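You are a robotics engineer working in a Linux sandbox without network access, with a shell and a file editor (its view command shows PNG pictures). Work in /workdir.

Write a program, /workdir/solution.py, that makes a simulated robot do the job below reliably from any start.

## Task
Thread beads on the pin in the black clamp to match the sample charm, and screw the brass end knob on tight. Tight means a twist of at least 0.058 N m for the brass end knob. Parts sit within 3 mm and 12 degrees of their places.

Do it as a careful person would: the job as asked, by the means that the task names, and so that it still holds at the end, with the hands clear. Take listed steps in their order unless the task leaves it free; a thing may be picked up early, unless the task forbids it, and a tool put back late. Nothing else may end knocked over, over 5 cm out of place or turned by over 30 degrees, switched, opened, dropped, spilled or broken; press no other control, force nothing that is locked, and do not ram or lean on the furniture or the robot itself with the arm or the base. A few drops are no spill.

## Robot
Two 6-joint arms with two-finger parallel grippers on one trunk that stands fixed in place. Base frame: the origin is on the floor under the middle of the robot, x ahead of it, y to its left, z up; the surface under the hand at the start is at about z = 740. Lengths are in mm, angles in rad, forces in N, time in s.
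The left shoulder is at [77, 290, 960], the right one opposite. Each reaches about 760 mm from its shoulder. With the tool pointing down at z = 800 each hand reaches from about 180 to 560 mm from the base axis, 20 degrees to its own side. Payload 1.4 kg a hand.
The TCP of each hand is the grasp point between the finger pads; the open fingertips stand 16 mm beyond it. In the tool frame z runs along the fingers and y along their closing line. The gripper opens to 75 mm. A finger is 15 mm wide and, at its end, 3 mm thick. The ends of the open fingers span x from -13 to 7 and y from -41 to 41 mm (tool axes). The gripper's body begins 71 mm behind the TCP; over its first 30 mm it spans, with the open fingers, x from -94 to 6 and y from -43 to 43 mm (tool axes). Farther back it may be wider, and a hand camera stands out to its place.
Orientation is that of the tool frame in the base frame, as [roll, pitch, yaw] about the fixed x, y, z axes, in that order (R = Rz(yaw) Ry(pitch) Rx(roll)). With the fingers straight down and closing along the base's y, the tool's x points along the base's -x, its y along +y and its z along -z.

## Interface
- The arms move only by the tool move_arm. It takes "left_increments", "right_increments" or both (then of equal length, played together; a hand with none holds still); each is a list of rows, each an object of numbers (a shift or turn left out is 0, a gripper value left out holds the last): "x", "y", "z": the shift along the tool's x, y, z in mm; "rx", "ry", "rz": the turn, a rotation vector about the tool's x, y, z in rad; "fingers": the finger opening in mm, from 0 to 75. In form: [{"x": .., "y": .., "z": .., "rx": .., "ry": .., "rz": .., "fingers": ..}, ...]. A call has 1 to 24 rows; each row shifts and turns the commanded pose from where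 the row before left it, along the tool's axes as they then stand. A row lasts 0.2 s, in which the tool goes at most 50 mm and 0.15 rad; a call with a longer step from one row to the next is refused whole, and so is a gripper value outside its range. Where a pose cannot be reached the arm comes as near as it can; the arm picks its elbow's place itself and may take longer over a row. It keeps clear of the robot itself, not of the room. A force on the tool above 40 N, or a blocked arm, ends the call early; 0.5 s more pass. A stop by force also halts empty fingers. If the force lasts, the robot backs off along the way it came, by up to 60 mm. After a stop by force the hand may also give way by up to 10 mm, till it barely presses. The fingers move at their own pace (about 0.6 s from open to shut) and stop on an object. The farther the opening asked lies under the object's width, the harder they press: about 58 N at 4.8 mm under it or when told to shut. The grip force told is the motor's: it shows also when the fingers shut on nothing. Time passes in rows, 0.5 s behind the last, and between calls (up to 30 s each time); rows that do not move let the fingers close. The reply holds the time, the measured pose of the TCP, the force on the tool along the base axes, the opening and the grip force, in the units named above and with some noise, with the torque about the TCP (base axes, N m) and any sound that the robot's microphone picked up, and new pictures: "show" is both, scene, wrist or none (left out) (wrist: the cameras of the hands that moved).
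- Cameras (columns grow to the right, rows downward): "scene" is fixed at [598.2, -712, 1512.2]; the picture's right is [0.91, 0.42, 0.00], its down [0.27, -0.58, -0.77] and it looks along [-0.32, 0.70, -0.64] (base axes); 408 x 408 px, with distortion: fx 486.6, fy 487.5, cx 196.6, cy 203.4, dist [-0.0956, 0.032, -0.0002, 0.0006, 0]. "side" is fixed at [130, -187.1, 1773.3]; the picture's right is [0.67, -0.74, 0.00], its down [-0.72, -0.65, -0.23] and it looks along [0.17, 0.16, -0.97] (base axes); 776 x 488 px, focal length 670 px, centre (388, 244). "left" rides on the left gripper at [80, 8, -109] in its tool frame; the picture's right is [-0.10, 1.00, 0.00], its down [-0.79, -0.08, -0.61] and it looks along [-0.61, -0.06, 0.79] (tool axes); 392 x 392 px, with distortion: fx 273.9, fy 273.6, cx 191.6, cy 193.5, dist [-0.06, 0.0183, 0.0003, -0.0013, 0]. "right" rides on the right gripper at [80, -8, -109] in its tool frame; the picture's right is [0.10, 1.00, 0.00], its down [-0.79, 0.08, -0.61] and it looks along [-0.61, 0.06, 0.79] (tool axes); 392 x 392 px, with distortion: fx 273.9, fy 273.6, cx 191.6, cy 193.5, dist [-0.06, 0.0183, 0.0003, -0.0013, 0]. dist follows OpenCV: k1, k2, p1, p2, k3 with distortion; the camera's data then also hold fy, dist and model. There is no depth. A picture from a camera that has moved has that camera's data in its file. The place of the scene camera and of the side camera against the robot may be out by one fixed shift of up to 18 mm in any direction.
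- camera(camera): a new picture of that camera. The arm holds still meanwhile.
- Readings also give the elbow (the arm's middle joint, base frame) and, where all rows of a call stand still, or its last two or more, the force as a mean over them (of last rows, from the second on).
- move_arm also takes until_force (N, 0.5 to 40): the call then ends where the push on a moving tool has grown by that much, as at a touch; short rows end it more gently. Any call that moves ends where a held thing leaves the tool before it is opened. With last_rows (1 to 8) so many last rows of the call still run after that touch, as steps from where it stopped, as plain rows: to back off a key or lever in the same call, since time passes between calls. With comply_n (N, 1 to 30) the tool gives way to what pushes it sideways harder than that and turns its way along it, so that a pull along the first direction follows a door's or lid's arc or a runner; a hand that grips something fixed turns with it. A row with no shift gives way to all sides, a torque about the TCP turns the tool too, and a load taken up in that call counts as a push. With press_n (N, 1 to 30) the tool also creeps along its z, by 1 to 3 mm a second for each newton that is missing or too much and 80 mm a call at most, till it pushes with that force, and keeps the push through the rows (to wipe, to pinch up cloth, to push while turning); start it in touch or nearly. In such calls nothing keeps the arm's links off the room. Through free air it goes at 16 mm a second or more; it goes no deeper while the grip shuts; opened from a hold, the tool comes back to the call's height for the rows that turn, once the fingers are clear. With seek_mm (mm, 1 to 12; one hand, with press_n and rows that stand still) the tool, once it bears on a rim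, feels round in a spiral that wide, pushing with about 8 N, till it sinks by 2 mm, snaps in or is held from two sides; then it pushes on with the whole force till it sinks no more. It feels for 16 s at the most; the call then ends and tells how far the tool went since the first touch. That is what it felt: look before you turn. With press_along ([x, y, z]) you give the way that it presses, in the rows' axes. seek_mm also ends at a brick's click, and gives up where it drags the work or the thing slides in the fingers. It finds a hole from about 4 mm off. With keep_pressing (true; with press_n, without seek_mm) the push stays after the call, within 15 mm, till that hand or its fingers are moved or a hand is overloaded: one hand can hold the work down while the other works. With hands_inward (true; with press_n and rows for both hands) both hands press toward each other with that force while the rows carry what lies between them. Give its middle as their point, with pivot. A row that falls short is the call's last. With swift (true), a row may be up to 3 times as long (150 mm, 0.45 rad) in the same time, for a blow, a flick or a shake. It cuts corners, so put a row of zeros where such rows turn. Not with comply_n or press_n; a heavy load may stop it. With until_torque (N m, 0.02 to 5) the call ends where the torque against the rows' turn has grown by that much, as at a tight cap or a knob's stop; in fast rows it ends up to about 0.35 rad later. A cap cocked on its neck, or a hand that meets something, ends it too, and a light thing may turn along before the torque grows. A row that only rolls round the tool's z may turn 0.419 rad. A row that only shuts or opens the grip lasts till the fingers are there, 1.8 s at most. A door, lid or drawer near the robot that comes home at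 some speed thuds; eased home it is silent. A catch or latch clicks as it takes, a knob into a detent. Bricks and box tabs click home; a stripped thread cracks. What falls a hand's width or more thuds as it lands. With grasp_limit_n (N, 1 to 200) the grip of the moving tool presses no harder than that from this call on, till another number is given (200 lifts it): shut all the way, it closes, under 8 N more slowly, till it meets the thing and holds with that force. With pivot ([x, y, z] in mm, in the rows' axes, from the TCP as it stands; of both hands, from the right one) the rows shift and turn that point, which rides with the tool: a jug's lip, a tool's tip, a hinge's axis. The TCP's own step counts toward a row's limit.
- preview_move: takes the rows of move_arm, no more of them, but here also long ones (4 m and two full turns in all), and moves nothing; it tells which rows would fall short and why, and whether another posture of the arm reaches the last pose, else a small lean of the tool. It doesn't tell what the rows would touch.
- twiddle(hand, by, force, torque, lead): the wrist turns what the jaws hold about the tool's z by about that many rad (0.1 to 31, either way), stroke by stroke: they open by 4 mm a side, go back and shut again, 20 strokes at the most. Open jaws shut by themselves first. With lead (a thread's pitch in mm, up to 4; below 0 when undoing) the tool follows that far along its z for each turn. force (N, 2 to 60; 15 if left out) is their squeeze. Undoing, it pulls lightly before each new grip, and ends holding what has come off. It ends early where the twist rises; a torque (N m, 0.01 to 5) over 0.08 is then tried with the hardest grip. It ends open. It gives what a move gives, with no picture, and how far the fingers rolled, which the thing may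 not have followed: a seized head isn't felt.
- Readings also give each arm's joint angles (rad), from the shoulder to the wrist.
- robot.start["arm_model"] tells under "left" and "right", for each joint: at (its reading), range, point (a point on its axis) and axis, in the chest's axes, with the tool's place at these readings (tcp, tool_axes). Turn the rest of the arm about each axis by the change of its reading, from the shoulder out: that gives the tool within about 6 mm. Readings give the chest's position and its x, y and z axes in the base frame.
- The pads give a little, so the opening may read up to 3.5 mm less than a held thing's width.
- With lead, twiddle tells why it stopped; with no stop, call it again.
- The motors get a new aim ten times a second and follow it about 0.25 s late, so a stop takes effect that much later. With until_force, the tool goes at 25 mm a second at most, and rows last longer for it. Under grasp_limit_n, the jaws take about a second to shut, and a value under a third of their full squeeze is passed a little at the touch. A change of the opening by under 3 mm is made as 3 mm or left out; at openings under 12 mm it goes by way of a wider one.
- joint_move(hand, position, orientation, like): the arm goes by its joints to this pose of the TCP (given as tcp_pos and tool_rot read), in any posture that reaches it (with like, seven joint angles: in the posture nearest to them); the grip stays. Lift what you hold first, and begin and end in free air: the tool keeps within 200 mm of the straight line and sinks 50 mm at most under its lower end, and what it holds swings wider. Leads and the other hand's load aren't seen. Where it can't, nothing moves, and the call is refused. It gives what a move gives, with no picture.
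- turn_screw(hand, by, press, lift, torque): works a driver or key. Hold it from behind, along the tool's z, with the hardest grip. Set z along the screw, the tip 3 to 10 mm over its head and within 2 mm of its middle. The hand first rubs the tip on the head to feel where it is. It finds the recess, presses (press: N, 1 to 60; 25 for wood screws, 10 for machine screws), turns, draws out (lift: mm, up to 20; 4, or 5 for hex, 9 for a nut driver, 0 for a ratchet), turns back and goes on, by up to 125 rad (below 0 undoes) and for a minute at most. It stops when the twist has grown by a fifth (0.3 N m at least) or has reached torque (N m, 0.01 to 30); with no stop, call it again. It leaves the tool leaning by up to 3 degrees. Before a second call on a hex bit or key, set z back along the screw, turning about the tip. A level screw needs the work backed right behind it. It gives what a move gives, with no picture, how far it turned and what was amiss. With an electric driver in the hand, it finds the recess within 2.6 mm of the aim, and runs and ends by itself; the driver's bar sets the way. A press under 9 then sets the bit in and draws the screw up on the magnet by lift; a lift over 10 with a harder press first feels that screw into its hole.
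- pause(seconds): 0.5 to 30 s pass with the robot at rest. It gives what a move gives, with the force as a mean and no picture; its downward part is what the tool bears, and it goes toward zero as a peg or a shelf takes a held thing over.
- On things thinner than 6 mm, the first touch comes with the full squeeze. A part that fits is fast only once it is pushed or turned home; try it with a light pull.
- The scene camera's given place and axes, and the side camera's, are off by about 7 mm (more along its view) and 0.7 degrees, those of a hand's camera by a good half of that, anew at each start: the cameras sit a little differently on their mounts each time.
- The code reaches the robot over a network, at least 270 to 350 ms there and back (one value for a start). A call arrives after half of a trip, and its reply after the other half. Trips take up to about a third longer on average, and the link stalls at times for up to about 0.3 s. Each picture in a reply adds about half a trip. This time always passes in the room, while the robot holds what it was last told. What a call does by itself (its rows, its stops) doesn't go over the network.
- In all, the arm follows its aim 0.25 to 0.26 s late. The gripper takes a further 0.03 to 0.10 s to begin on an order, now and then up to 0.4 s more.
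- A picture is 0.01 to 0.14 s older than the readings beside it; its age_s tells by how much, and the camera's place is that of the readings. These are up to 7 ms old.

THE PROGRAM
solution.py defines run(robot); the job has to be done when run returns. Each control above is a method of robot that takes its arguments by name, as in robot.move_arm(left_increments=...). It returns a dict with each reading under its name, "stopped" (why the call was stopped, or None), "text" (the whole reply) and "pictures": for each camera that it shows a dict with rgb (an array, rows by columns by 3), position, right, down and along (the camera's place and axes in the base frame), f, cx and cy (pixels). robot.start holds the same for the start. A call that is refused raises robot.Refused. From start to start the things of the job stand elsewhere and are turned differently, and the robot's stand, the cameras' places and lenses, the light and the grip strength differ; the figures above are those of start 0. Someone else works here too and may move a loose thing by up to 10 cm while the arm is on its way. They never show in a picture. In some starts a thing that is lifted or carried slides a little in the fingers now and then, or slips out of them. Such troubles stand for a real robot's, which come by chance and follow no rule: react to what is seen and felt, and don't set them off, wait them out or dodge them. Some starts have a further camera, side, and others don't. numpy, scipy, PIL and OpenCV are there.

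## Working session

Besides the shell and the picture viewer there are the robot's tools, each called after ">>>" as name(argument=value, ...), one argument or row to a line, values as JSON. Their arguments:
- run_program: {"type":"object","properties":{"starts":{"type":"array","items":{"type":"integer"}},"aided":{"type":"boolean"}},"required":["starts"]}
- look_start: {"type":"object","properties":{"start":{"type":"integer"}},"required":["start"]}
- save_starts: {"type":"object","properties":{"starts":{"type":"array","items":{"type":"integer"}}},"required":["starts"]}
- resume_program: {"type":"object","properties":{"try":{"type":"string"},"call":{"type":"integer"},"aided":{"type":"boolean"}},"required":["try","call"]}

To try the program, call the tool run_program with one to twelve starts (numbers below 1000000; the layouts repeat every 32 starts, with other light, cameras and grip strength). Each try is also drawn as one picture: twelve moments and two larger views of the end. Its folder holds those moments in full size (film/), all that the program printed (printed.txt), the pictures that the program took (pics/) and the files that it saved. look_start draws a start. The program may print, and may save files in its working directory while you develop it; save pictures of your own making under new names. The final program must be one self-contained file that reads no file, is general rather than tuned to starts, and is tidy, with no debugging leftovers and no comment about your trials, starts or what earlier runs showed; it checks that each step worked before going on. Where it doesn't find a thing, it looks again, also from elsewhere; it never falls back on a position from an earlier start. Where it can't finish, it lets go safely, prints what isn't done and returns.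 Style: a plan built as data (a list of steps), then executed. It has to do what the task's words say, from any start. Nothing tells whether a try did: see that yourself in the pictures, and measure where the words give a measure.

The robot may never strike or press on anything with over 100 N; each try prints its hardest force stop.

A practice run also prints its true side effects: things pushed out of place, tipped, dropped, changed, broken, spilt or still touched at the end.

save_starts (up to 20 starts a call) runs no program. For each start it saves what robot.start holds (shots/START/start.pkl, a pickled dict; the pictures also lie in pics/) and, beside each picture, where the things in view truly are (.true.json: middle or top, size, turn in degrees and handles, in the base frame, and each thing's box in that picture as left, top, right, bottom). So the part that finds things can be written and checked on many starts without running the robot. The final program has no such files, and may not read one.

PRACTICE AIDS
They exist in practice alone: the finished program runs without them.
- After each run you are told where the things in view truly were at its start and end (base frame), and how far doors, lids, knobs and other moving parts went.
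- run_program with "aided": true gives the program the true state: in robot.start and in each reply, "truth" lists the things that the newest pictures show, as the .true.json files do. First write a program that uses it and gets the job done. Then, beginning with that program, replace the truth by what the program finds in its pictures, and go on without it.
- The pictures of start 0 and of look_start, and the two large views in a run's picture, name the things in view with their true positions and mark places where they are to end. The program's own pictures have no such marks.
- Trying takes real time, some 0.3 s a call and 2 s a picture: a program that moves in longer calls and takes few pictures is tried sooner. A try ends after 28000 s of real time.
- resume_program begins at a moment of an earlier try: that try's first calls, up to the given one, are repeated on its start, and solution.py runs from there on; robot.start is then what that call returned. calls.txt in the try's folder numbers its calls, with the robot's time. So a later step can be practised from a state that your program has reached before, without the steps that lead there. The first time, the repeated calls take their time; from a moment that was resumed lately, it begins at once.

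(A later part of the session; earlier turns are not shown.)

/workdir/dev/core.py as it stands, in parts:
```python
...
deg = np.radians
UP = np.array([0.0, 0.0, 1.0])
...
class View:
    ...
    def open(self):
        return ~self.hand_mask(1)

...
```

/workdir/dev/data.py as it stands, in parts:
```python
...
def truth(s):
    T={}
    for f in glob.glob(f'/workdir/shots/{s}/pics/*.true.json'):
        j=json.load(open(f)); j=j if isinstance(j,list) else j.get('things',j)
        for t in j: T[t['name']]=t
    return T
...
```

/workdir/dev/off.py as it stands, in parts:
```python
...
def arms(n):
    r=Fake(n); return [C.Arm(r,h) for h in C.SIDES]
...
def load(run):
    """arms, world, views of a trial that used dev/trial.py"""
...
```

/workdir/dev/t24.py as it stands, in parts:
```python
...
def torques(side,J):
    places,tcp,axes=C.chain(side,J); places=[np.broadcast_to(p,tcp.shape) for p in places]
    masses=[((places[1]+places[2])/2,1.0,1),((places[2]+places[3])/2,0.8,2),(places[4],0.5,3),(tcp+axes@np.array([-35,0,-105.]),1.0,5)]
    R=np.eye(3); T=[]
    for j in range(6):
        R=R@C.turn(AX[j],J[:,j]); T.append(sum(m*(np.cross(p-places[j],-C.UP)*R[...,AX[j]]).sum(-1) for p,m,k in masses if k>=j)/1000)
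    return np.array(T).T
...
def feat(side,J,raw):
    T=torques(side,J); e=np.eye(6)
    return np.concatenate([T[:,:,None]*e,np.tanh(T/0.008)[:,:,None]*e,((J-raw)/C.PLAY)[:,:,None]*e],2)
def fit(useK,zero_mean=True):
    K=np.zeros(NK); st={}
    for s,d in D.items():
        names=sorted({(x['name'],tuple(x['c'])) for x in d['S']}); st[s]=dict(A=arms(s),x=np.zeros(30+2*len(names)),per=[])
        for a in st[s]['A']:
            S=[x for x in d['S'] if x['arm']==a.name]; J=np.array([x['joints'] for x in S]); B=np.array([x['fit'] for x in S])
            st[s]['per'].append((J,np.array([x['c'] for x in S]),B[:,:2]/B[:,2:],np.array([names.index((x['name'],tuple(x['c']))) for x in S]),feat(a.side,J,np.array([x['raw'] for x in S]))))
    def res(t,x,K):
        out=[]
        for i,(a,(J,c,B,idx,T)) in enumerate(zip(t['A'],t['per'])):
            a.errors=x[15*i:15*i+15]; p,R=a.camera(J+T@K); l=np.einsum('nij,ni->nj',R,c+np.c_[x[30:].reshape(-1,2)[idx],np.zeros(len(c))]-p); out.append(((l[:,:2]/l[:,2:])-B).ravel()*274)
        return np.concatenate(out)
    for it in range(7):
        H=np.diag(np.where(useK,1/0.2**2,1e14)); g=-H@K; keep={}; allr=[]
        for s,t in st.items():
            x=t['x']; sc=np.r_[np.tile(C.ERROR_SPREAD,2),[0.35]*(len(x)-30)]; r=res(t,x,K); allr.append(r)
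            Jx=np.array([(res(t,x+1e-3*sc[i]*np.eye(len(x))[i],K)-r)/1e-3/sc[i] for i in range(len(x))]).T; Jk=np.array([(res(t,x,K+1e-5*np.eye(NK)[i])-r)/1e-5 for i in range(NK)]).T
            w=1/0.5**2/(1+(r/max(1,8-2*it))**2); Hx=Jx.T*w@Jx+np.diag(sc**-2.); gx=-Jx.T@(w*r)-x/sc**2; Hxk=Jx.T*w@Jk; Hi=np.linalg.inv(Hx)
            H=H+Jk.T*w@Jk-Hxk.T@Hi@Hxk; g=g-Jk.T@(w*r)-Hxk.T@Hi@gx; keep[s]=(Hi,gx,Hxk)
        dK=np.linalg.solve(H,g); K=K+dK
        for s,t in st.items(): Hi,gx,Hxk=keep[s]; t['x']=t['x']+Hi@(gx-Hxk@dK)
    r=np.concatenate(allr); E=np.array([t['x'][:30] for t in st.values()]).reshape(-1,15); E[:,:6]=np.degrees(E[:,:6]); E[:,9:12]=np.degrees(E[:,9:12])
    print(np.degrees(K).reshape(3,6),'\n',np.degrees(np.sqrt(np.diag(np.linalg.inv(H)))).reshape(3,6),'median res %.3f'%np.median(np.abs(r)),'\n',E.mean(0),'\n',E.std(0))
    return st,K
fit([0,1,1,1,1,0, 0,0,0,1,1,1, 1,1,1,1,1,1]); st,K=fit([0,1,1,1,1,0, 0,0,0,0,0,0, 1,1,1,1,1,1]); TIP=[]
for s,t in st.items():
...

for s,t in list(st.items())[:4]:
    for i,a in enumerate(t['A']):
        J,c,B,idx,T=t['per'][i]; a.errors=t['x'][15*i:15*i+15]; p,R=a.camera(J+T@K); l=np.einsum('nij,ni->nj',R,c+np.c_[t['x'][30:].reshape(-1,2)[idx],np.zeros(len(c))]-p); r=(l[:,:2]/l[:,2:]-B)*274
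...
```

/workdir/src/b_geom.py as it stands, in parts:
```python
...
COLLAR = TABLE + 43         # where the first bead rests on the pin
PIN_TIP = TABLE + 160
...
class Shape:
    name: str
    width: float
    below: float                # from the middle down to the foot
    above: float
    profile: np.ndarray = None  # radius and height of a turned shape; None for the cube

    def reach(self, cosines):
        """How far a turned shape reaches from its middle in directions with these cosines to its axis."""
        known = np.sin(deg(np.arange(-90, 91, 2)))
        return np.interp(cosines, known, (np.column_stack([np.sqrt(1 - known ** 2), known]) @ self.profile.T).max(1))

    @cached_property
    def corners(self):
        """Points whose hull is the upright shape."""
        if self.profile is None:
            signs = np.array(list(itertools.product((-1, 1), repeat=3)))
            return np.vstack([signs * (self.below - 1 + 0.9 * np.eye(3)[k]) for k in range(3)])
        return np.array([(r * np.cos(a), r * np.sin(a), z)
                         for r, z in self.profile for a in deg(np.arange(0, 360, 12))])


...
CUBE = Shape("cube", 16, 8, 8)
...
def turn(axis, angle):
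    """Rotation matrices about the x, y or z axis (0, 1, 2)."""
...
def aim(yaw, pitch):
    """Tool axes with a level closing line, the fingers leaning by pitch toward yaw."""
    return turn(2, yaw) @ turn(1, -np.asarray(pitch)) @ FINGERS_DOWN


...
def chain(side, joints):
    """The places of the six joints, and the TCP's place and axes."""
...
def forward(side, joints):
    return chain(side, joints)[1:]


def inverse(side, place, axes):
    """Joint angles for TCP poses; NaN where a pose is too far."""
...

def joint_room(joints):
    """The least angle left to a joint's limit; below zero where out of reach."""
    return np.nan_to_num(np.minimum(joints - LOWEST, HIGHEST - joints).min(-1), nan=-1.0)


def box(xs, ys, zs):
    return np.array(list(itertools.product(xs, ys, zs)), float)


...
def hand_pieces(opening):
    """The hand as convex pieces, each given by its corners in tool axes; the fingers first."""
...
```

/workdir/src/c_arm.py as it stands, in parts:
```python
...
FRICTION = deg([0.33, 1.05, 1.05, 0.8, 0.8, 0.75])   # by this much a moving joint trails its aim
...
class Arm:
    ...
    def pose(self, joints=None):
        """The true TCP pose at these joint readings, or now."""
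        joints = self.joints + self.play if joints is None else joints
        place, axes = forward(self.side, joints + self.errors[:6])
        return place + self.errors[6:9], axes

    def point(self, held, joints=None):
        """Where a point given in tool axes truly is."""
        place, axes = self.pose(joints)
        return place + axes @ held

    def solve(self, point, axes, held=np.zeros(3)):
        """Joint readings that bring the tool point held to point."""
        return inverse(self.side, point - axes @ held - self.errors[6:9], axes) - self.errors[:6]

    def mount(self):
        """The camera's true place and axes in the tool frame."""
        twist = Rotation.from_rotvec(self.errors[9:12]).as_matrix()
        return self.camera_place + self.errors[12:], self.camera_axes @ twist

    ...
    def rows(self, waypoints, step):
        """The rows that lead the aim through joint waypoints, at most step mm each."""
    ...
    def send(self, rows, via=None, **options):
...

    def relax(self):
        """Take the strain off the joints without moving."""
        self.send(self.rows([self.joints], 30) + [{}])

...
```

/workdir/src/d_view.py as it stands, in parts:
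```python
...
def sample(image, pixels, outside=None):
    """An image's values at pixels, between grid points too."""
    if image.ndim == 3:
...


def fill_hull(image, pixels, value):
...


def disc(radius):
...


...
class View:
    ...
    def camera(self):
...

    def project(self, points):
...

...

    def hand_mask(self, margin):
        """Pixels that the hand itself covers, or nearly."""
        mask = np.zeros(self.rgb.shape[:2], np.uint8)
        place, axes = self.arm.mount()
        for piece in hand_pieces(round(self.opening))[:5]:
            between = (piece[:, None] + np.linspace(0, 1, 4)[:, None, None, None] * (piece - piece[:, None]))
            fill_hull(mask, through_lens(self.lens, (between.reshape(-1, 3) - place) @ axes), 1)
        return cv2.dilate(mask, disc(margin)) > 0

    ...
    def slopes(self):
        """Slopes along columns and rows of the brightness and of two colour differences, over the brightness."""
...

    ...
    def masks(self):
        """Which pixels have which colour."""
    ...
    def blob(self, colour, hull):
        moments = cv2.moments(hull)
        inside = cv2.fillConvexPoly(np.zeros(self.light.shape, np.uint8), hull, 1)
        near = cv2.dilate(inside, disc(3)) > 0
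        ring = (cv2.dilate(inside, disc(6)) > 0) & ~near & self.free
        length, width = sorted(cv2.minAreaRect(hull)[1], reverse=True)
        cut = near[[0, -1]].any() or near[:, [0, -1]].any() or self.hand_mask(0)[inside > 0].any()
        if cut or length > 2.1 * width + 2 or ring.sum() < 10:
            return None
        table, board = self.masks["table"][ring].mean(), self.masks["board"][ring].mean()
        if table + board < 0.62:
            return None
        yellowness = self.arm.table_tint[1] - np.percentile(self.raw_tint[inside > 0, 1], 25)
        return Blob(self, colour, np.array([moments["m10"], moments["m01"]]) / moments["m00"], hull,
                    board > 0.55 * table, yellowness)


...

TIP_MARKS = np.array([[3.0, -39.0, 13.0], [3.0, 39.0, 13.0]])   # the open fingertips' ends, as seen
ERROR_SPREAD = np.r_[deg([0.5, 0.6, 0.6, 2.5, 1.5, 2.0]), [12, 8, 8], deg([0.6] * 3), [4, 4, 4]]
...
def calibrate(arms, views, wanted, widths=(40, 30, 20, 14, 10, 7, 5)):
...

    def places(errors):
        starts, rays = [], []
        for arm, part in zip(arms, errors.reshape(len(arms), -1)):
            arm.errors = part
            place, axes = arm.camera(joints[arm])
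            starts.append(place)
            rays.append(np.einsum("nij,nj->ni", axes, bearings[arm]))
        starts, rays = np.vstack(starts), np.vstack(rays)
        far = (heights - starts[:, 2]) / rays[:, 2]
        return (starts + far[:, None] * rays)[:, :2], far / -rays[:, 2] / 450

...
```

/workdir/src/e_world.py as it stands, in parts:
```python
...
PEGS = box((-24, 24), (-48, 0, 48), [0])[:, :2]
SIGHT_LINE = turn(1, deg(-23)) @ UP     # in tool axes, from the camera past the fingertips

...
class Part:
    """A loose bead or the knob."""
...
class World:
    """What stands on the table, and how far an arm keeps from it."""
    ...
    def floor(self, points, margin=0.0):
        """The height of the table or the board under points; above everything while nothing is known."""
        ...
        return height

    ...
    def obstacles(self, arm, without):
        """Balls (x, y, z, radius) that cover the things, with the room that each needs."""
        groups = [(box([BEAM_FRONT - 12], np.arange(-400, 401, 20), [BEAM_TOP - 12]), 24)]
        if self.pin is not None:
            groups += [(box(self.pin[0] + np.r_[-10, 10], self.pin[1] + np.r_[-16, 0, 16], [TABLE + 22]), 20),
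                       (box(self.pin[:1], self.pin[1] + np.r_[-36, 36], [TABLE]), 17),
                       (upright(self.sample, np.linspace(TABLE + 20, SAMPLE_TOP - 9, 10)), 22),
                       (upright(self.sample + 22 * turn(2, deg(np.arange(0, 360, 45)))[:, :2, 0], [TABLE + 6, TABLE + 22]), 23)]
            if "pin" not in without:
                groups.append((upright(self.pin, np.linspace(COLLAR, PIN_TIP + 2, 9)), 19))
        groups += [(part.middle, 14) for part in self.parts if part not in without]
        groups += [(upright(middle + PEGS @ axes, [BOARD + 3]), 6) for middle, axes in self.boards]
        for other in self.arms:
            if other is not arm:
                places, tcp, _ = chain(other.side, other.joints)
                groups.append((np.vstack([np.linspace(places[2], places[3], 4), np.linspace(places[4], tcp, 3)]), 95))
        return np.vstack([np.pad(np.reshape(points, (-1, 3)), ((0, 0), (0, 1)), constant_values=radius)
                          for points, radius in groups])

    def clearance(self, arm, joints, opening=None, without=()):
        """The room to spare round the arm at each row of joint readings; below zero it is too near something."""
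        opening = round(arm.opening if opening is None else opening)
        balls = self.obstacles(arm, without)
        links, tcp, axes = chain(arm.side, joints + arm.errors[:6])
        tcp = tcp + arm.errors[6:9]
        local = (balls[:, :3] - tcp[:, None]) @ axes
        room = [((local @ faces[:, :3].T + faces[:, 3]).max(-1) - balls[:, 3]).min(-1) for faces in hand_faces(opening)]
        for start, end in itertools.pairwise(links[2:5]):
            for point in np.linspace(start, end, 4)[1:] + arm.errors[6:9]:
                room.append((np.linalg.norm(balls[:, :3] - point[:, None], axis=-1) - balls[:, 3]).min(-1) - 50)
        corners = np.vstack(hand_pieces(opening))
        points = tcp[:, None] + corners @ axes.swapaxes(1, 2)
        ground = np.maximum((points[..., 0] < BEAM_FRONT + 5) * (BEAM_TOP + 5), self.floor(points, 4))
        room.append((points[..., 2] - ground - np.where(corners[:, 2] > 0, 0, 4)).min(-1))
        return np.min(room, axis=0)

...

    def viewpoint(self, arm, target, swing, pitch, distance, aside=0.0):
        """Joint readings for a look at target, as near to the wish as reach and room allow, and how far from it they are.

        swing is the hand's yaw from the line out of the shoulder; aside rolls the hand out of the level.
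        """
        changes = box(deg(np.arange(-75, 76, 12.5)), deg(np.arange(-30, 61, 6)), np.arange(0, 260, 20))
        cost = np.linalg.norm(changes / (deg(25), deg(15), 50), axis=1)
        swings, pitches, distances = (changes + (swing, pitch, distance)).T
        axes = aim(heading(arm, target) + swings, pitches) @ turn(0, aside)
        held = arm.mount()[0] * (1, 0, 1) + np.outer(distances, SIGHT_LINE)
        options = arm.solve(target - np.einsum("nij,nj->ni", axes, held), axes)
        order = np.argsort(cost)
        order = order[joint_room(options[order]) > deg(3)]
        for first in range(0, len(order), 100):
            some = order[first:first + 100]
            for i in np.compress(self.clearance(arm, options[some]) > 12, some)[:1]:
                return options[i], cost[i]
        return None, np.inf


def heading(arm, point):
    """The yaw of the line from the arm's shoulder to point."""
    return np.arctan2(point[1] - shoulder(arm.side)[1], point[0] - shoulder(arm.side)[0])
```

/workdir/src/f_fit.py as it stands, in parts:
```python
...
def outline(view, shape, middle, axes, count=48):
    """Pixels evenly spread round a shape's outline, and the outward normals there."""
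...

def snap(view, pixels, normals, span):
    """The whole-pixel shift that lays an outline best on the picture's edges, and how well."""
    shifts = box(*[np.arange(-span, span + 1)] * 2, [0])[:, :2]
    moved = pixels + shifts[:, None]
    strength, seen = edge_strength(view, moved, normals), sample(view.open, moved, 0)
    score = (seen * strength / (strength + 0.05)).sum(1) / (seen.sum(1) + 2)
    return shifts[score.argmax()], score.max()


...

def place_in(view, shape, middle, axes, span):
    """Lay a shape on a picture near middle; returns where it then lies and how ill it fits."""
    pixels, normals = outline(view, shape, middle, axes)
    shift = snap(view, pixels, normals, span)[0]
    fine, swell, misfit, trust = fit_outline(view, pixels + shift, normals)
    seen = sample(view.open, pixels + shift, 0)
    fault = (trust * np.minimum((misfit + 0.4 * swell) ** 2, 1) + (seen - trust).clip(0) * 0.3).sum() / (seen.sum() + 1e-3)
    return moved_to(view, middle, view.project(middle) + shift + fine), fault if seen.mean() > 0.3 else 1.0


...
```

```bash
cd /workdir; python - <<'EOF'
s=open('dev/t24.py').read()
a=s.index('    T=torques(side,J); e'); b=s.index('def fit(')
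s=s[:a]+'''    e=np.eye(6); z=0*J[:,0]; reach=(264*np.sin(J[:,1])+252*np.cos(J[:,1]+J[:,2]-0.24)-370)/1000; nod=J[:,1:4].sum(1)
    T=np.c_[z,reach,np.cos(J[:,1]+J[:,2]-0.24)-0.9,np.sin(nod),np.sin(J[:,4]),z]; T2=np.c_[z,np.sin(nod),np.sin(nod),z,z,z]
    return np.concatenate([T[:,:,None]*e,T2[:,:,None]*e,((J-raw)/C.PLAY)[:,:,None]*e],2)
'''+s[b:]
a=s.index('fit([0,1,1,1,1,0, 0,0,0,1'); b=s.index('; TIP=[]')
s=s[:a]+"fit([0,1,1,1,1,0, 0,1,1,0,0,0, 0,0,0,0,0,0]); st,K=fit([0,1,0,1,1,0]+[0]*12)"+s[b:]
s=s[:s.index('\nfor s,t in list(st.items())[:4]')]
open('dev/t24.py','w').write(s)
EOF
cd dev; timeout 300 python t24.py
```

```text
[[ 0.    2.16 -0.37 -0.8  -0.69  0.  ]
 [ 0.    0.55 -0.45  0.    0.    0.  ]
 [ 0.    0.   -0.    0.   -0.   -0.  ]] 
 [[0.   0.11 0.04 0.1  0.06 0.  ]
 [0.   0.08 0.12 0.   0.   0.  ]
 [0.   0.   0.   0.   0.   0.  ]] median res 0.401 
 [-0.01 -0.04  0.28 -0.03  0.31 -0.56  2.92 -1.45  0.77 -0.38 -0.04 -0.03  0.76  0.99  0.17] 
 [ 0.4   0.37  0.47  2.09  1.46  2.62 10.03  3.47  1.85  0.21  0.3   0.29  3.46  2.1   4.24]
[[ 0.    1.82 -0.   -0.86 -0.57  0.  ]
 [ 0.    0.    0.    0.    0.    0.  ]
 [ 0.    0.   -0.    0.   -0.   -0.  ]] 
 [[0.   0.09 0.   0.05 0.05 0.  ]
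 [0.   0.   0.   0.   0.   0.  ]
 [0.   0.   0.   0.   0.   0.  ]] median res 0.404 
 [-0.01 -0.07  0.39 -0.16  0.31 -0.55  2.8  -1.45  1.02 -0.42 -0.04 -0.03  0.95  1.    0.04] 
 [ 0.4   0.37  0.5   2.08  1.46  2.62 10.06  3.55  1.89  0.22  0.29  0.28  3.49  2.08  4.17]
[ 5.63  0.21 12.63] [0.36 0.41 1.15]
```

```bash
cd /workdir; python - <<'EOF'
f='/workdir/src/b_geom.py'; s=open(f).read()
s=s.replace('''def joint_room(joints):''','''def sag(joints):
    """How much farther than their motors the arm's weight turns the links."""
    lean, elbow, nod, tilt = np.moveaxis(joints[..., 1:5], -1, 0)
    out = 0.264 * np.sin(lean) + 0.252 * np.cos(lean + elbow - 0.24) - 0.37
    none = np.zeros_like(out)
    return deg(np.stack([none, 1.82 * out, none + 0.3, -0.86 * np.sin(lean + elbow + nod), -0.57 * np.sin(tilt), none], -1))


def joint_room(joints):''')
open(f,'w').write(s)
f='/workdir/src/c_arm.py'; s=open(f).read()
s=s.replace("forward(self.side, joints + self.errors[:6])","forward(self.side, joints + sag(joints) + self.errors[:6])")
s=s.replace("        return inverse(self.side, point - axes @ held - self.errors[6:9], axes) - self.errors[:6]","        joints = inverse(self.side, point - axes @ held - self.errors[6:9], axes) - self.errors[:6]\n        return joints - sag(joints)")
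s=s.replace("Rotation.from_rotvec(self.errors[9:12]).as_matrix()","Rotation.from_rotvec(self.errors[9:12] - deg([0.4, 0, 0])).as_matrix()")
s=s.replace('''    def relax(self):''','''    def sink(self, depth, held):
        """Lower the tool point held by the shoulder alone, which keeps the other joints stuck where they are."""
        goal = self.joints.copy()
        goal[1] += -depth / self.slopes(held)[2, 1] + np.sign(depth) * FRICTION[1]
        self.send(self.rows([goal], 5) + [{}, {}])

    def relax(self):''')
open(f,'w').write(s)
f='/workdir/src/d_view.py'; s=open(f).read()
s=s.replace("[[3.0, -39.0, 13.0], [3.0, 39.0, 13.0]]","[[5.6, -39.0, 12.6], [5.6, 39.0, 12.6]]")
a=s.index('    def hand_mask'); b=s.index('    @cached_property\n    def free')
s=s[:a]+'''    def hand_mask(self, margin, other=None):
        """Pixels that the camera's own hand covers, or nearly; or the other arm's, as it stands now."""
        mask = np.zeros(self.rgb.shape[:2], np.uint8)
        place, axes = other.pose() if other else self.arm.pose(self.joints)
        for piece in hand_pieces(round((other or self).opening))[:5]:
            between = piece[:, None] + np.linspace(0, 1, 4)[:, None, None, None] * (piece - piece[:, None])
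            fill_hull(mask, self.project(place + between.reshape(-1, 3) @ axes.T), 1)
        return cv2.dilate(mask, disc(margin)) > 0

'''+s[b:]
s=s.replace("self.hand_mask(0)[inside > 0].any()","not self.open[inside > 0].all()")
s=s.replace("places(errors)\n","places(errors)\n")
open(f,'w').write(s)

f='/workdir/src/e_world.py'; s=open(f).read()
s=s.replace('''                places, tcp, _ = chain(other.side, other.joints)
                groups.append((np.vstack([np.linspace(places[2], places[3], 4), np.linspace(places[4], tcp, 3)]), 95))
''','''                groups += [(np.linspace(*chain(other.side, other.joints)[0][2:4], 5), 80)]
                groups += [(other.point(np.array(middle)), radius) for *middle, radius in HAND_BALLS]
''')
s=s.replace("SIGHT_LINE =","HAND_BALLS = ((-8, 0, -4, 40), (-45, 0, -60, 70), (-45, 0, -115, 80), (-50, 0, -185, 90), (70, 0, -120, 55))\nSIGHT_LINE =")
s=s.replace("def clearance(self, arm, joints, opening=None, without=()):","def clearance(self, arm, joints, opening=None, without=(), graze=False):")
s=s.replace('''below zero it is too near something."""''','''below zero it is too near something.

        With graze, fingertips that just clear the ground count as clear.
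        """''')
s=s.replace("chain(arm.side, joints + arm.errors[:6])","chain(arm.side, joints + sag(joints) + arm.errors[:6])")
s=s.replace('''        room.append((points[..., 2] - ground - np.where(corners[:, 2] > 0, 0, 4)).min(-1))
''','''        over = points[..., 2] - ground - np.where(corners[:, 2] > 0, 0, 4)
        room.append(np.where(graze & (corners[:, 2] > 0) & (over > 0.5), np.inf, over).min(-1))
''')
a=s.index('    def viewpoint'); b=s.index('def heading')
s=s[:a]+'''    def in_sight(self, arm, joints, target):
        """For rows of joint readings: whether nothing stands between the camera and target."""
        balls = self.obstacles(arm, ())
        balls = balls[np.linalg.norm(balls[:, :3] - target, axis=1) > balls[:, 3]]
        line = target + np.linspace(0.06, 1, 25)[:, None, None] * (arm.camera(joints)[0] - target)
        return (np.linalg.norm(line[..., None, :] - balls[:, :3], axis=-1) > balls[:, 3]).all((0, 2))

    def viewpoint(self, arm, target, yaw, pitch, distance, aside=0.0, leeway=deg(75)):
        """Joint readings for a look at target, as near to the wish as reach and room allow, and how far from it they are.

        aside rolls the hand out of the level; leeway is how far the yaw may differ.
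        """
        changes = box(np.linspace(-leeway, leeway, 13), deg(np.arange(-30, 61, 6)), np.arange(0, 260, 20))
        cost = np.linalg.norm(changes / (leeway / 3, deg(15), 50), axis=1)
        yaws, pitches, distances = (changes + (yaw, pitch, distance)).T
        axes = aim(yaws, pitches) @ turn(0, aside)
        held = arm.mount()[0] * (1, 0, 1) + np.outer(distances, SIGHT_LINE)
        options = arm.solve(target - np.einsum("nij,nj->ni", axes, held), axes)
        if self.sample is not None and target[2] > COLLAR and np.linalg.norm(target[:2] - self.sample) > 30:
            behind = np.c_[self.sample - target[:2], ].ravel() @ turn(2, yaws)[:, :2, :2]
            cost = cost + 2 * ((behind[:, 0] > 0) & (np.abs(behind[:, 1]) < 40))
        order = np.argsort(cost)
        order = order[joint_room(options[order]) > deg(3)]
        for first in range(0, len(order), 100):
            some = order[first:first + 100]
            good = (self.clearance(arm, options[some]) > 12) & self.in_sight(arm, options[some], target)
            if good.any():
                return options[some[good][0]], cost[some[good][0]]
        return None, np.inf


'''.replace("np.c_[self.sample - target[:2], ].ravel()","(self.sample - target[:2])")+s[b:]
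open(f,'w').write(s)

f='/workdir/src/f_fit.py'; s=open(f).read()
s=s.replace('''def snap(view, pixels, normals, span):
    """The whole-pixel shift that lays an outline best on the picture's edges, and how well."""''','''def snap(view, pixels, normals, span, colour=None):
    """The whole-pixel shift that lays an outline best on the picture's edges, with the colour inside it."""''')
s=s.replace('''    score = (seen * strength / (strength + 0.05)).sum(1) / (seen.sum(1) + 2)
    return shifts[score.argmax()], score.max()
''','''    score = strength / (strength + 0.05)
    if colour:
        inside, outside = (sample(view.masks[colour], moved + step * normals) for step in (-2, 3))
        score = score * (1 - sample(view.masks["black"], moved - 2 * normals) * (1 - inside)) + 0.3 * (inside - outside)
    return shifts[((seen * score).sum(1) / (seen.sum(1) + 2)).argmax()]
''')
s=s.replace('''def place_in(view, shape, middle, axes, span):
    """Lay a shape on a picture near middle; returns where it then lies and how ill it fits."""
    pixels, normals = outline(view, shape, middle, axes)
    shift = snap(view, pixels, normals, span)[0]
''','''def place_in(view, shape, middle, axes, span, colour=None, hidden=None):
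    """Lay a shape on a picture near middle; returns where it then lies and how ill it fits."""
    pixels, normals = outline(view, shape, middle, axes)
    if hidden is not None:
        shown = sample(hidden, pixels) < 0.5
        if shown.sum() < 10:
            return middle, 1.0
        pixels, normals = pixels[shown], normals[shown]
    shift = snap(view, pixels, normals, span, colour)
''')
open(f,'w').write(s)
EOF
cat > src/g_plan.py <<'EOF'


# ---------------------------------------------------------------- choosing how to hold a part

HOVER = 35.0                                  # over a part on the table, or over the pin
PITCHES = deg(np.arange(-28, 49, 4))


@dataclass(eq=False)
class Grip:
    """A way to take a part; once it is taken, how it sits in the hand."""
    arm: Arm
    part: Part
    yaw: float
    pitch: float
    held: np.ndarray        # the part's middle, in tool axes
    opening: float
    cost: float

    @property
    def axes(self):
        return aim(self.yaw, self.pitch)

    @cached_property
    def part_axes(self):
        """The part's axes in the tool frame."""
        return self.axes.T @ self.part.axes

    @property
    def mouth(self):
        """The lower end of an upright part's hole, in tool axes."""
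        return self.held - self.part.shape.below * self.part_axes[:, 2]


def rest_height(shape, axes):
    """How high a shape's middle lies when it rests turned like this."""
    return -(shape.corners @ axes[2]).min()


def hold_point(height, pitch):
    """Where between the pads to hold a middle that lies this high, so that the fingertips just clear the ground."""
    across = 0.5 + 4 * np.sin(pitch)
    corner = np.maximum((7 - across) * np.sin(pitch), (-6 - across) * np.sin(pitch))
    deep = np.maximum(16 - (height - 1.6 - corner) / np.cos(pitch), 9.5)
    return np.stack([across, np.zeros_like(across), deep], -1)


def pose_cost(world, arm, middles, axes, held, opening, without, rises):
    """What speaks against holding tool points held at middles and at rises over them; infinite where it can't be done."""
    places = middles - np.einsum("nij,nj->ni", axes, np.broadcast_to(held, (len(axes), 3)))
    stack = np.array([arm.solve(places + rise * UP, axes) for rise in rises])
    limit = joint_room(stack).min(0)
    room = np.full(len(axes), -1.0)
    able = limit > deg(3)
    if able.any():
        room[able] = np.min([world.clearance(arm, joints[able], opening, without, graze=True) for joints in stack], axis=0)
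    with np.errstate(invalid="ignore"):
        cost = 3 * np.exp(-room.clip(0) / 5) + 3 * np.exp(-limit.clip(0) / deg(6)) + 0.5 * (stack[0, :, 4:] ** 2).sum(1)
    return np.where(room > 0, cost, np.inf)


def grips(world, arm, part):
    """All ways in which the arm can take the part, with the closing line square to its hole."""
    axis = part.axes[:, 2]
    if axis[2] < 0.999:
        yaws = np.arctan2(axis[1], axis[0]) + deg([0, 180])
    elif part.shape is CUBE:
        yaws = np.arctan2(part.axes[1, 0], part.axes[0, 0]) + deg([0, 90, 180, 270])
    else:
        yaws = deg(np.arange(-180, 180, 10))
    yaws, pitches, _ = box(yaws, PITCHES, [0]).T
    height = rest_height(part.shape, part.axes)
    middle = np.r_[part.middle[:2], world.floor(part.middle[None])[0] + height]
    held = hold_point(height, pitches)
    found = []
    for spare, penalty in ((14, 0), (8, 1.5)):
        opening = part.shape.width + spare
        costs = pose_cost(world, arm, middle, aim(yaws, pitches), held, opening, (part,), (0, 15, HOVER))
        costs = costs + penalty + 0.3 * (held[:, 2] - 9.5)
        found += [Grip(arm, part, yaws[i], pitches[i], held[i], opening, costs[i]) for i in np.flatnonzero(costs < np.inf)]
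    return found


def pin_yaw(world, arm, shape, pitch, held):
    """The best yaw at which to hold a part over the pin, across the other hand's line of sight, and its cost."""
    other, = (each for each in world.arms if each is not arm)
    wish = (heading(arm, world.pin) + heading(other, world.pin)) / 2 - arm.side * deg(45)
    yaws = wish + deg(np.arange(-60, 61, 10))
    middle = np.r_[world.pin, PIN_TIP + shape.below]
    costs = pose_cost(world, arm, middle, aim(yaws, pitch), held, shape.width + 14, ("pin",), (0, HOVER, -20))
    behind = (world.sample - world.pin) @ turn(2, yaws)[:, :2, :2]
    costs = costs + ((yaws - wish) / deg(25)) ** 2 + 2 * ((behind[:, 0] > 0) & (np.abs(behind[:, 1]) < 40))
    return yaws[costs.argmin()], costs.min()


def grip_for_pin(world, part):
    """The best grip of an upright part with which it can also be set on the pin, or None."""
    best, least = None, np.inf
    for arm in world.arms:
        at_pin = {}
        for grip in sorted(grips(world, arm, part), key=lambda grip: grip.cost):
            if grip.pitch not in at_pin:
                at_pin[grip.pitch] = pin_yaw(world, arm, part.shape, grip.pitch, grip.held)[1]
            cost = grip.cost + at_pin[grip.pitch] + ((grip.pitch - deg(20)) / deg(25)) ** 2
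            if cost < least:
                best, least = grip, cost
    return best
EOF
python dev/build.py
cat > dev/t25.py <<'EOF'
# planner feasibility on the true layouts
from off import *
SH=dict(round=C.ROUND,barrel=C.BARREL,knob=C.KNOB,cube=C.CUBE)
NEED=['red round bead','cream cube bead','teal barrel bead','yellow round bead','blue cube bead','cream round bead','brass end knob']
def world(s):
    T=truth(s); A=arms(s); W=C.World(A)
    for a in A: a.joints=C.PARKED*(a.side,1,1,1,1,1)
    for r in glob.glob(f'/workdir/runs/*_start{s}/log.pkl')[:1]: T={**pickle.load(open(r,'rb'))['truth'],**T}
    if 'charm pin' not in T: return None,None
    W.pin=np.array(T['charm pin']['centre'][:2]); W.sample=np.array(T['sample charm']['centre'][:2]) if 'sample charm' in T else W.pin+[140,50]
    P={}
    for n,t in T.items():
        if 'bead board' in n: W.boards.append((np.array(t['centre'][:2]),C.turn(2,C.deg(t['yaw']))[:2,:2].T))
        if n.endswith('bead') or 'knob' in n:
            w=n.split(); P[n]=C.Part(w[0],np.array(t['centre']),shape=SH['knob' if 'knob' in w else w[1]],axes=C.turn(2,C.deg(t['yaw']))); P[n].tilt=t['tilt']; W.parts.append(P[n])
    return W,P
if __name__=='__main__':
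  for s in range(32):
    W,P=world(s); out=[]; t=time.process_time()
    if W is None: continue
    for n in NEED:
        if n not in P: out.append('   ?    '); continue
        g=C.grip_for_pin(W,P[n]); W.parts.remove(P[n])
        out.append('%s%3.0f %3.1f'%(g.arm.name[0],np.degrees(g.pitch),g.cost) if g else 'NONE %s'%P[n].middle[:2].astype(int))
    print(s,W.pin.astype(int),' | '.join(out),'%.1fs'%(time.process_time()-t))
EOF
cd dev; timeout 500 python t25.py
```

```text
Traceback (most recent call last):
  File "/workdir/dev/t25.py", line 19, in <module>
    W,P=world(s); out=[]; t=time.process_time()
        ~~~~~^^^
  File "/workdir/dev/t25.py", line 8, in world
    for r in glob.glob(f'/workdir/runs/*_start{s}/log.pkl')[:1]: T={**pickle.load(open(r,'rb'))['truth'],**T}
                                                                      ~~~~~~~~~~~~~~~~~~~~~~~~~^^^^^^^^^
TypeError: list indices must be integers or slices, not str
```

```bash
cd /workdir/dev; sed -i "s#runs/\*_start{s}/log.pkl#runs/013_start{s}/log.pkl#" t25.py; timeout 500 python t25.py
```

```text
0 [365  20] NONE [217  83] | r 20 0.7 | r 24 0.0 | l 36 1.8 | l 48 2.2 | NONE [ 180 -127] | l  4 0.8 2.0s
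1 [465  70] r 32 0.0 | l 16 0.9 | l 20 1.0 | NONE [595  96] | l 20 0.6 | r 32 0.3 | l 40 0.6 1.8s
2 [415 120] l 20 0.2 | l 40 1.4 | l 20 0.6 | l  8 0.8 | r 40 0.8 | l 28 0.0 | l 28 0.8 2.0s
3 [465 -30] r 20 0.2 | r 32 0.7 | r 24 0.0 | r 24 0.0 | r 20 0.6 | r 28 0.4 | r 24 0.4 2.0s
4 [515 -30] r 28 0.0 | l 48 2.1 | r 28 0.2 | l 36 0.5 | l 44 1.1 | r 28 0.4 | r 28 0.5 1.6s
5 [515 -30] r 28 0.0 | r 36 0.7 | r 28 0.0 | l 36 0.0 | r 44 0.7 | r 40 0.2 | r 32 0.4 1.7s
6 [415  70] r 44 1.0 | l 16 1.1 | l 20 0.1 | r 28 0.1 | r 28 0.7 | l 20 0.5 | l 16 0.5 3.2s
7 [415 120] r 32 0.3 | l 12 1.1 | r 32 0.0 | r 40 1.4 | l 16 0.7 | r 36 0.4 | l 16 0.8 2.1s
8 [465 -30] r 20 0.2 | NONE [524 -59] | r 24 0.1 | l 36 0.5 | r 20 0.5 | r 32 0.0 | l 28 0.5 1.6s
9 [415 -30] NONE [476 -11] | r 20 3.2 | r 16 0.6 | r 20 0.1 | r 16 4.2 | r 20 0.1 | r 28 0.4 2.5s
10 [465  20] r 28 0.0 | l 24 0.6 | r 28 0.6 | r 28 0.1 | r 44 1.4 | l 24 0.0 | r 32 0.7 2.1s
11 [415  70] r 28 0.0 | l 16 0.6 | r 28 0.2 | r 44 1.0 | l 12 0.7 | r 28 0.0 | l 28 1.4 2.1s
12 [465  20] l 24 0.0 | l 24 0.9 | r 28 0.0 | l 20 0.3 | l 24 0.7 | r 28 0.2 | r 36 1.4 2.0s
13 [465  70] l 24 0.0 | l 20 0.6 | r 32 0.0 | l 24 0.1 | l 16 0.6 | r 32 0.0 | l 24 0.6 2.2s
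14 [415  70] l 20 0.1 | l 16 1.1 | l 20 0.0 | l 16 0.4 | l 40 0.8 | l 20 0.9 | l 16 2.6 3.0s
15 [415 120] l 20 0.0 | l 20 0.6 | l 20 0.2 | l 28 0.3 | l 16 0.9 | l 20 0.0 | l 28 1.3 3.1s
16 [515 120] r 44 0.1 | l 24 0.6 | l 24 0.0 | l 24 0.0 | l 40 1.7 | l 36 0.6 | l 28 0.8 1.7s
17 [565 -30] r 40 2.7 | r 36 0.6 | r 40 0.0 | r 36 0.0 | l 44 0.6 | NONE [624 -24] | r 36 0.4 1.1s
18 [515 -80] r 24 0.1 | r 28 0.6 | r 48 2.6 | r 36 1.2 | r 24 0.7 | r 24 0.0 | NONE [ 491 -125] 1.5s
19 [515 120] l 36 0.4 | l 28 0.6 | l 24 0.0 | l 28 0.1 | l 24 0.5 | r 44 1.0 | l 24 0.7 1.6s
20 [415  70] r 28 0.1 | l 16 0.9 | r 28 0.0 | r 28 0.2 | r 44 1.8 | r 28 0.1 | r 28 0.4 2.1s
21 [415  20] l 24 0.0 | l 20 0.7 | l 20 0.3 | r 28 0.2 | l 20 0.6 | l 20 0.0 | r 20 0.4 3.0s
23 [465 120] NONE [430 107] | l 20 0.8 | l 20 0.0 | l 20 0.1 | l 40 0.7 | l 20 0.0 | l 16 0.5 2.4s
24 [365  20] r 40 0.3 | r 40 0.6 | r 28 0.1 | l 20 0.0 | NONE [204 183] | NONE [183  98] | r 20 0.4 2.9s
25 [415  70] r 28 0.2 | l 16 0.5 | l 20 0.1 | l 24 0.1 | r 44 1.0 | l 16 0.3 | l 28 0.7 3.2s
26 [465  70] l 28 0.4 | r 36 1.5 | l 20 0.0 | l 40 0.2 | l 20 0.6 | l 20 0.0 | r 32 0.4 2.5s
27 [415 -30] r 20 0.8 | l 20 0.9 | r 20 0.2 | r 20 0.1 | l 20 1.3 | l 24 0.0 | l 28 1.0 2.8s
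28 [415 -30] l 24 0.1 | r 24 2.0 | l 28 0.2 | r 20 0.0 | r 40 1.1 | r 24 0.5 | l 32 0.5 2.6s
29 [415 -80] r 40 0.4 | l 24 0.7 | l 32 4.2 | r 20 0.1 | l 28 0.7 | r 20 0.1 | l 40 0.5 2.6s
30 [515 -80] r 24 0.0 | l 40 2.1 | l 40 0.1 | l 40 0.5 | r 24 0.7 | r 40 0.2 | r 24 0.4 1.5s
31 [415  70] r 28 0.1 | r 32 2.1 | l 20 0.7 | l 40 1.3 | l 20 1.6 | r 40 0.2 | l 20 0.5 2.5s
```

```bash
cd /workdir; ls; ls src dev runs | head -120; wc -l src/*.py
```

```text
dev
pics
runs
shots
solution.py
src
start0
dev:
__pycache__
arm.py
build.py
cal1.pkl
cal1.py
cal2.py
cam.py
core.py
crops.py
data.py
kin.py
kin0.py
m.png
m1.png
m2.png
m3.png
mock.py
mock2.py
mont.py
mp.py
off.py
summ.py
summ.txt
t1.py
t10.py
t11.py
t12.py
t13.py
t14.py
t15.py
t16.py
t17.py
t18.py
t19.py
t2.py
t20.py
t21.py
t22.py
t23.py
t24.py
t25.py
t3.py
t4.py
t5.py
t6.py
t7.py
t8.py
t9.py
trial.py

runs:
003_start0
004_start1
004_start9
005_start0
006_start0
007_start0
008_start0
009_start0
010_start0
011_start0
011_start1
011_start3
011_start5
012_start3
013_start0
013_start11
013_start15
013_start16
013_start18
013_start19
013_start21
013_start23
013_start25
013_start26
013_start31
013_start5

src:
a_head.py
b_geom.py
c_arm.py
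d_view.py
e_world.py
f_fit.py
g_plan.py
k_job.py
   24 src/a_head.py
  150 src/b_geom.py
  181 src/c_arm.py
  263 src/d_view.py
  244 src/e_world.py
  251 src/f_fit.py
  107 src/g_plan.py
   58 src/k_job.py
 1278 total
```

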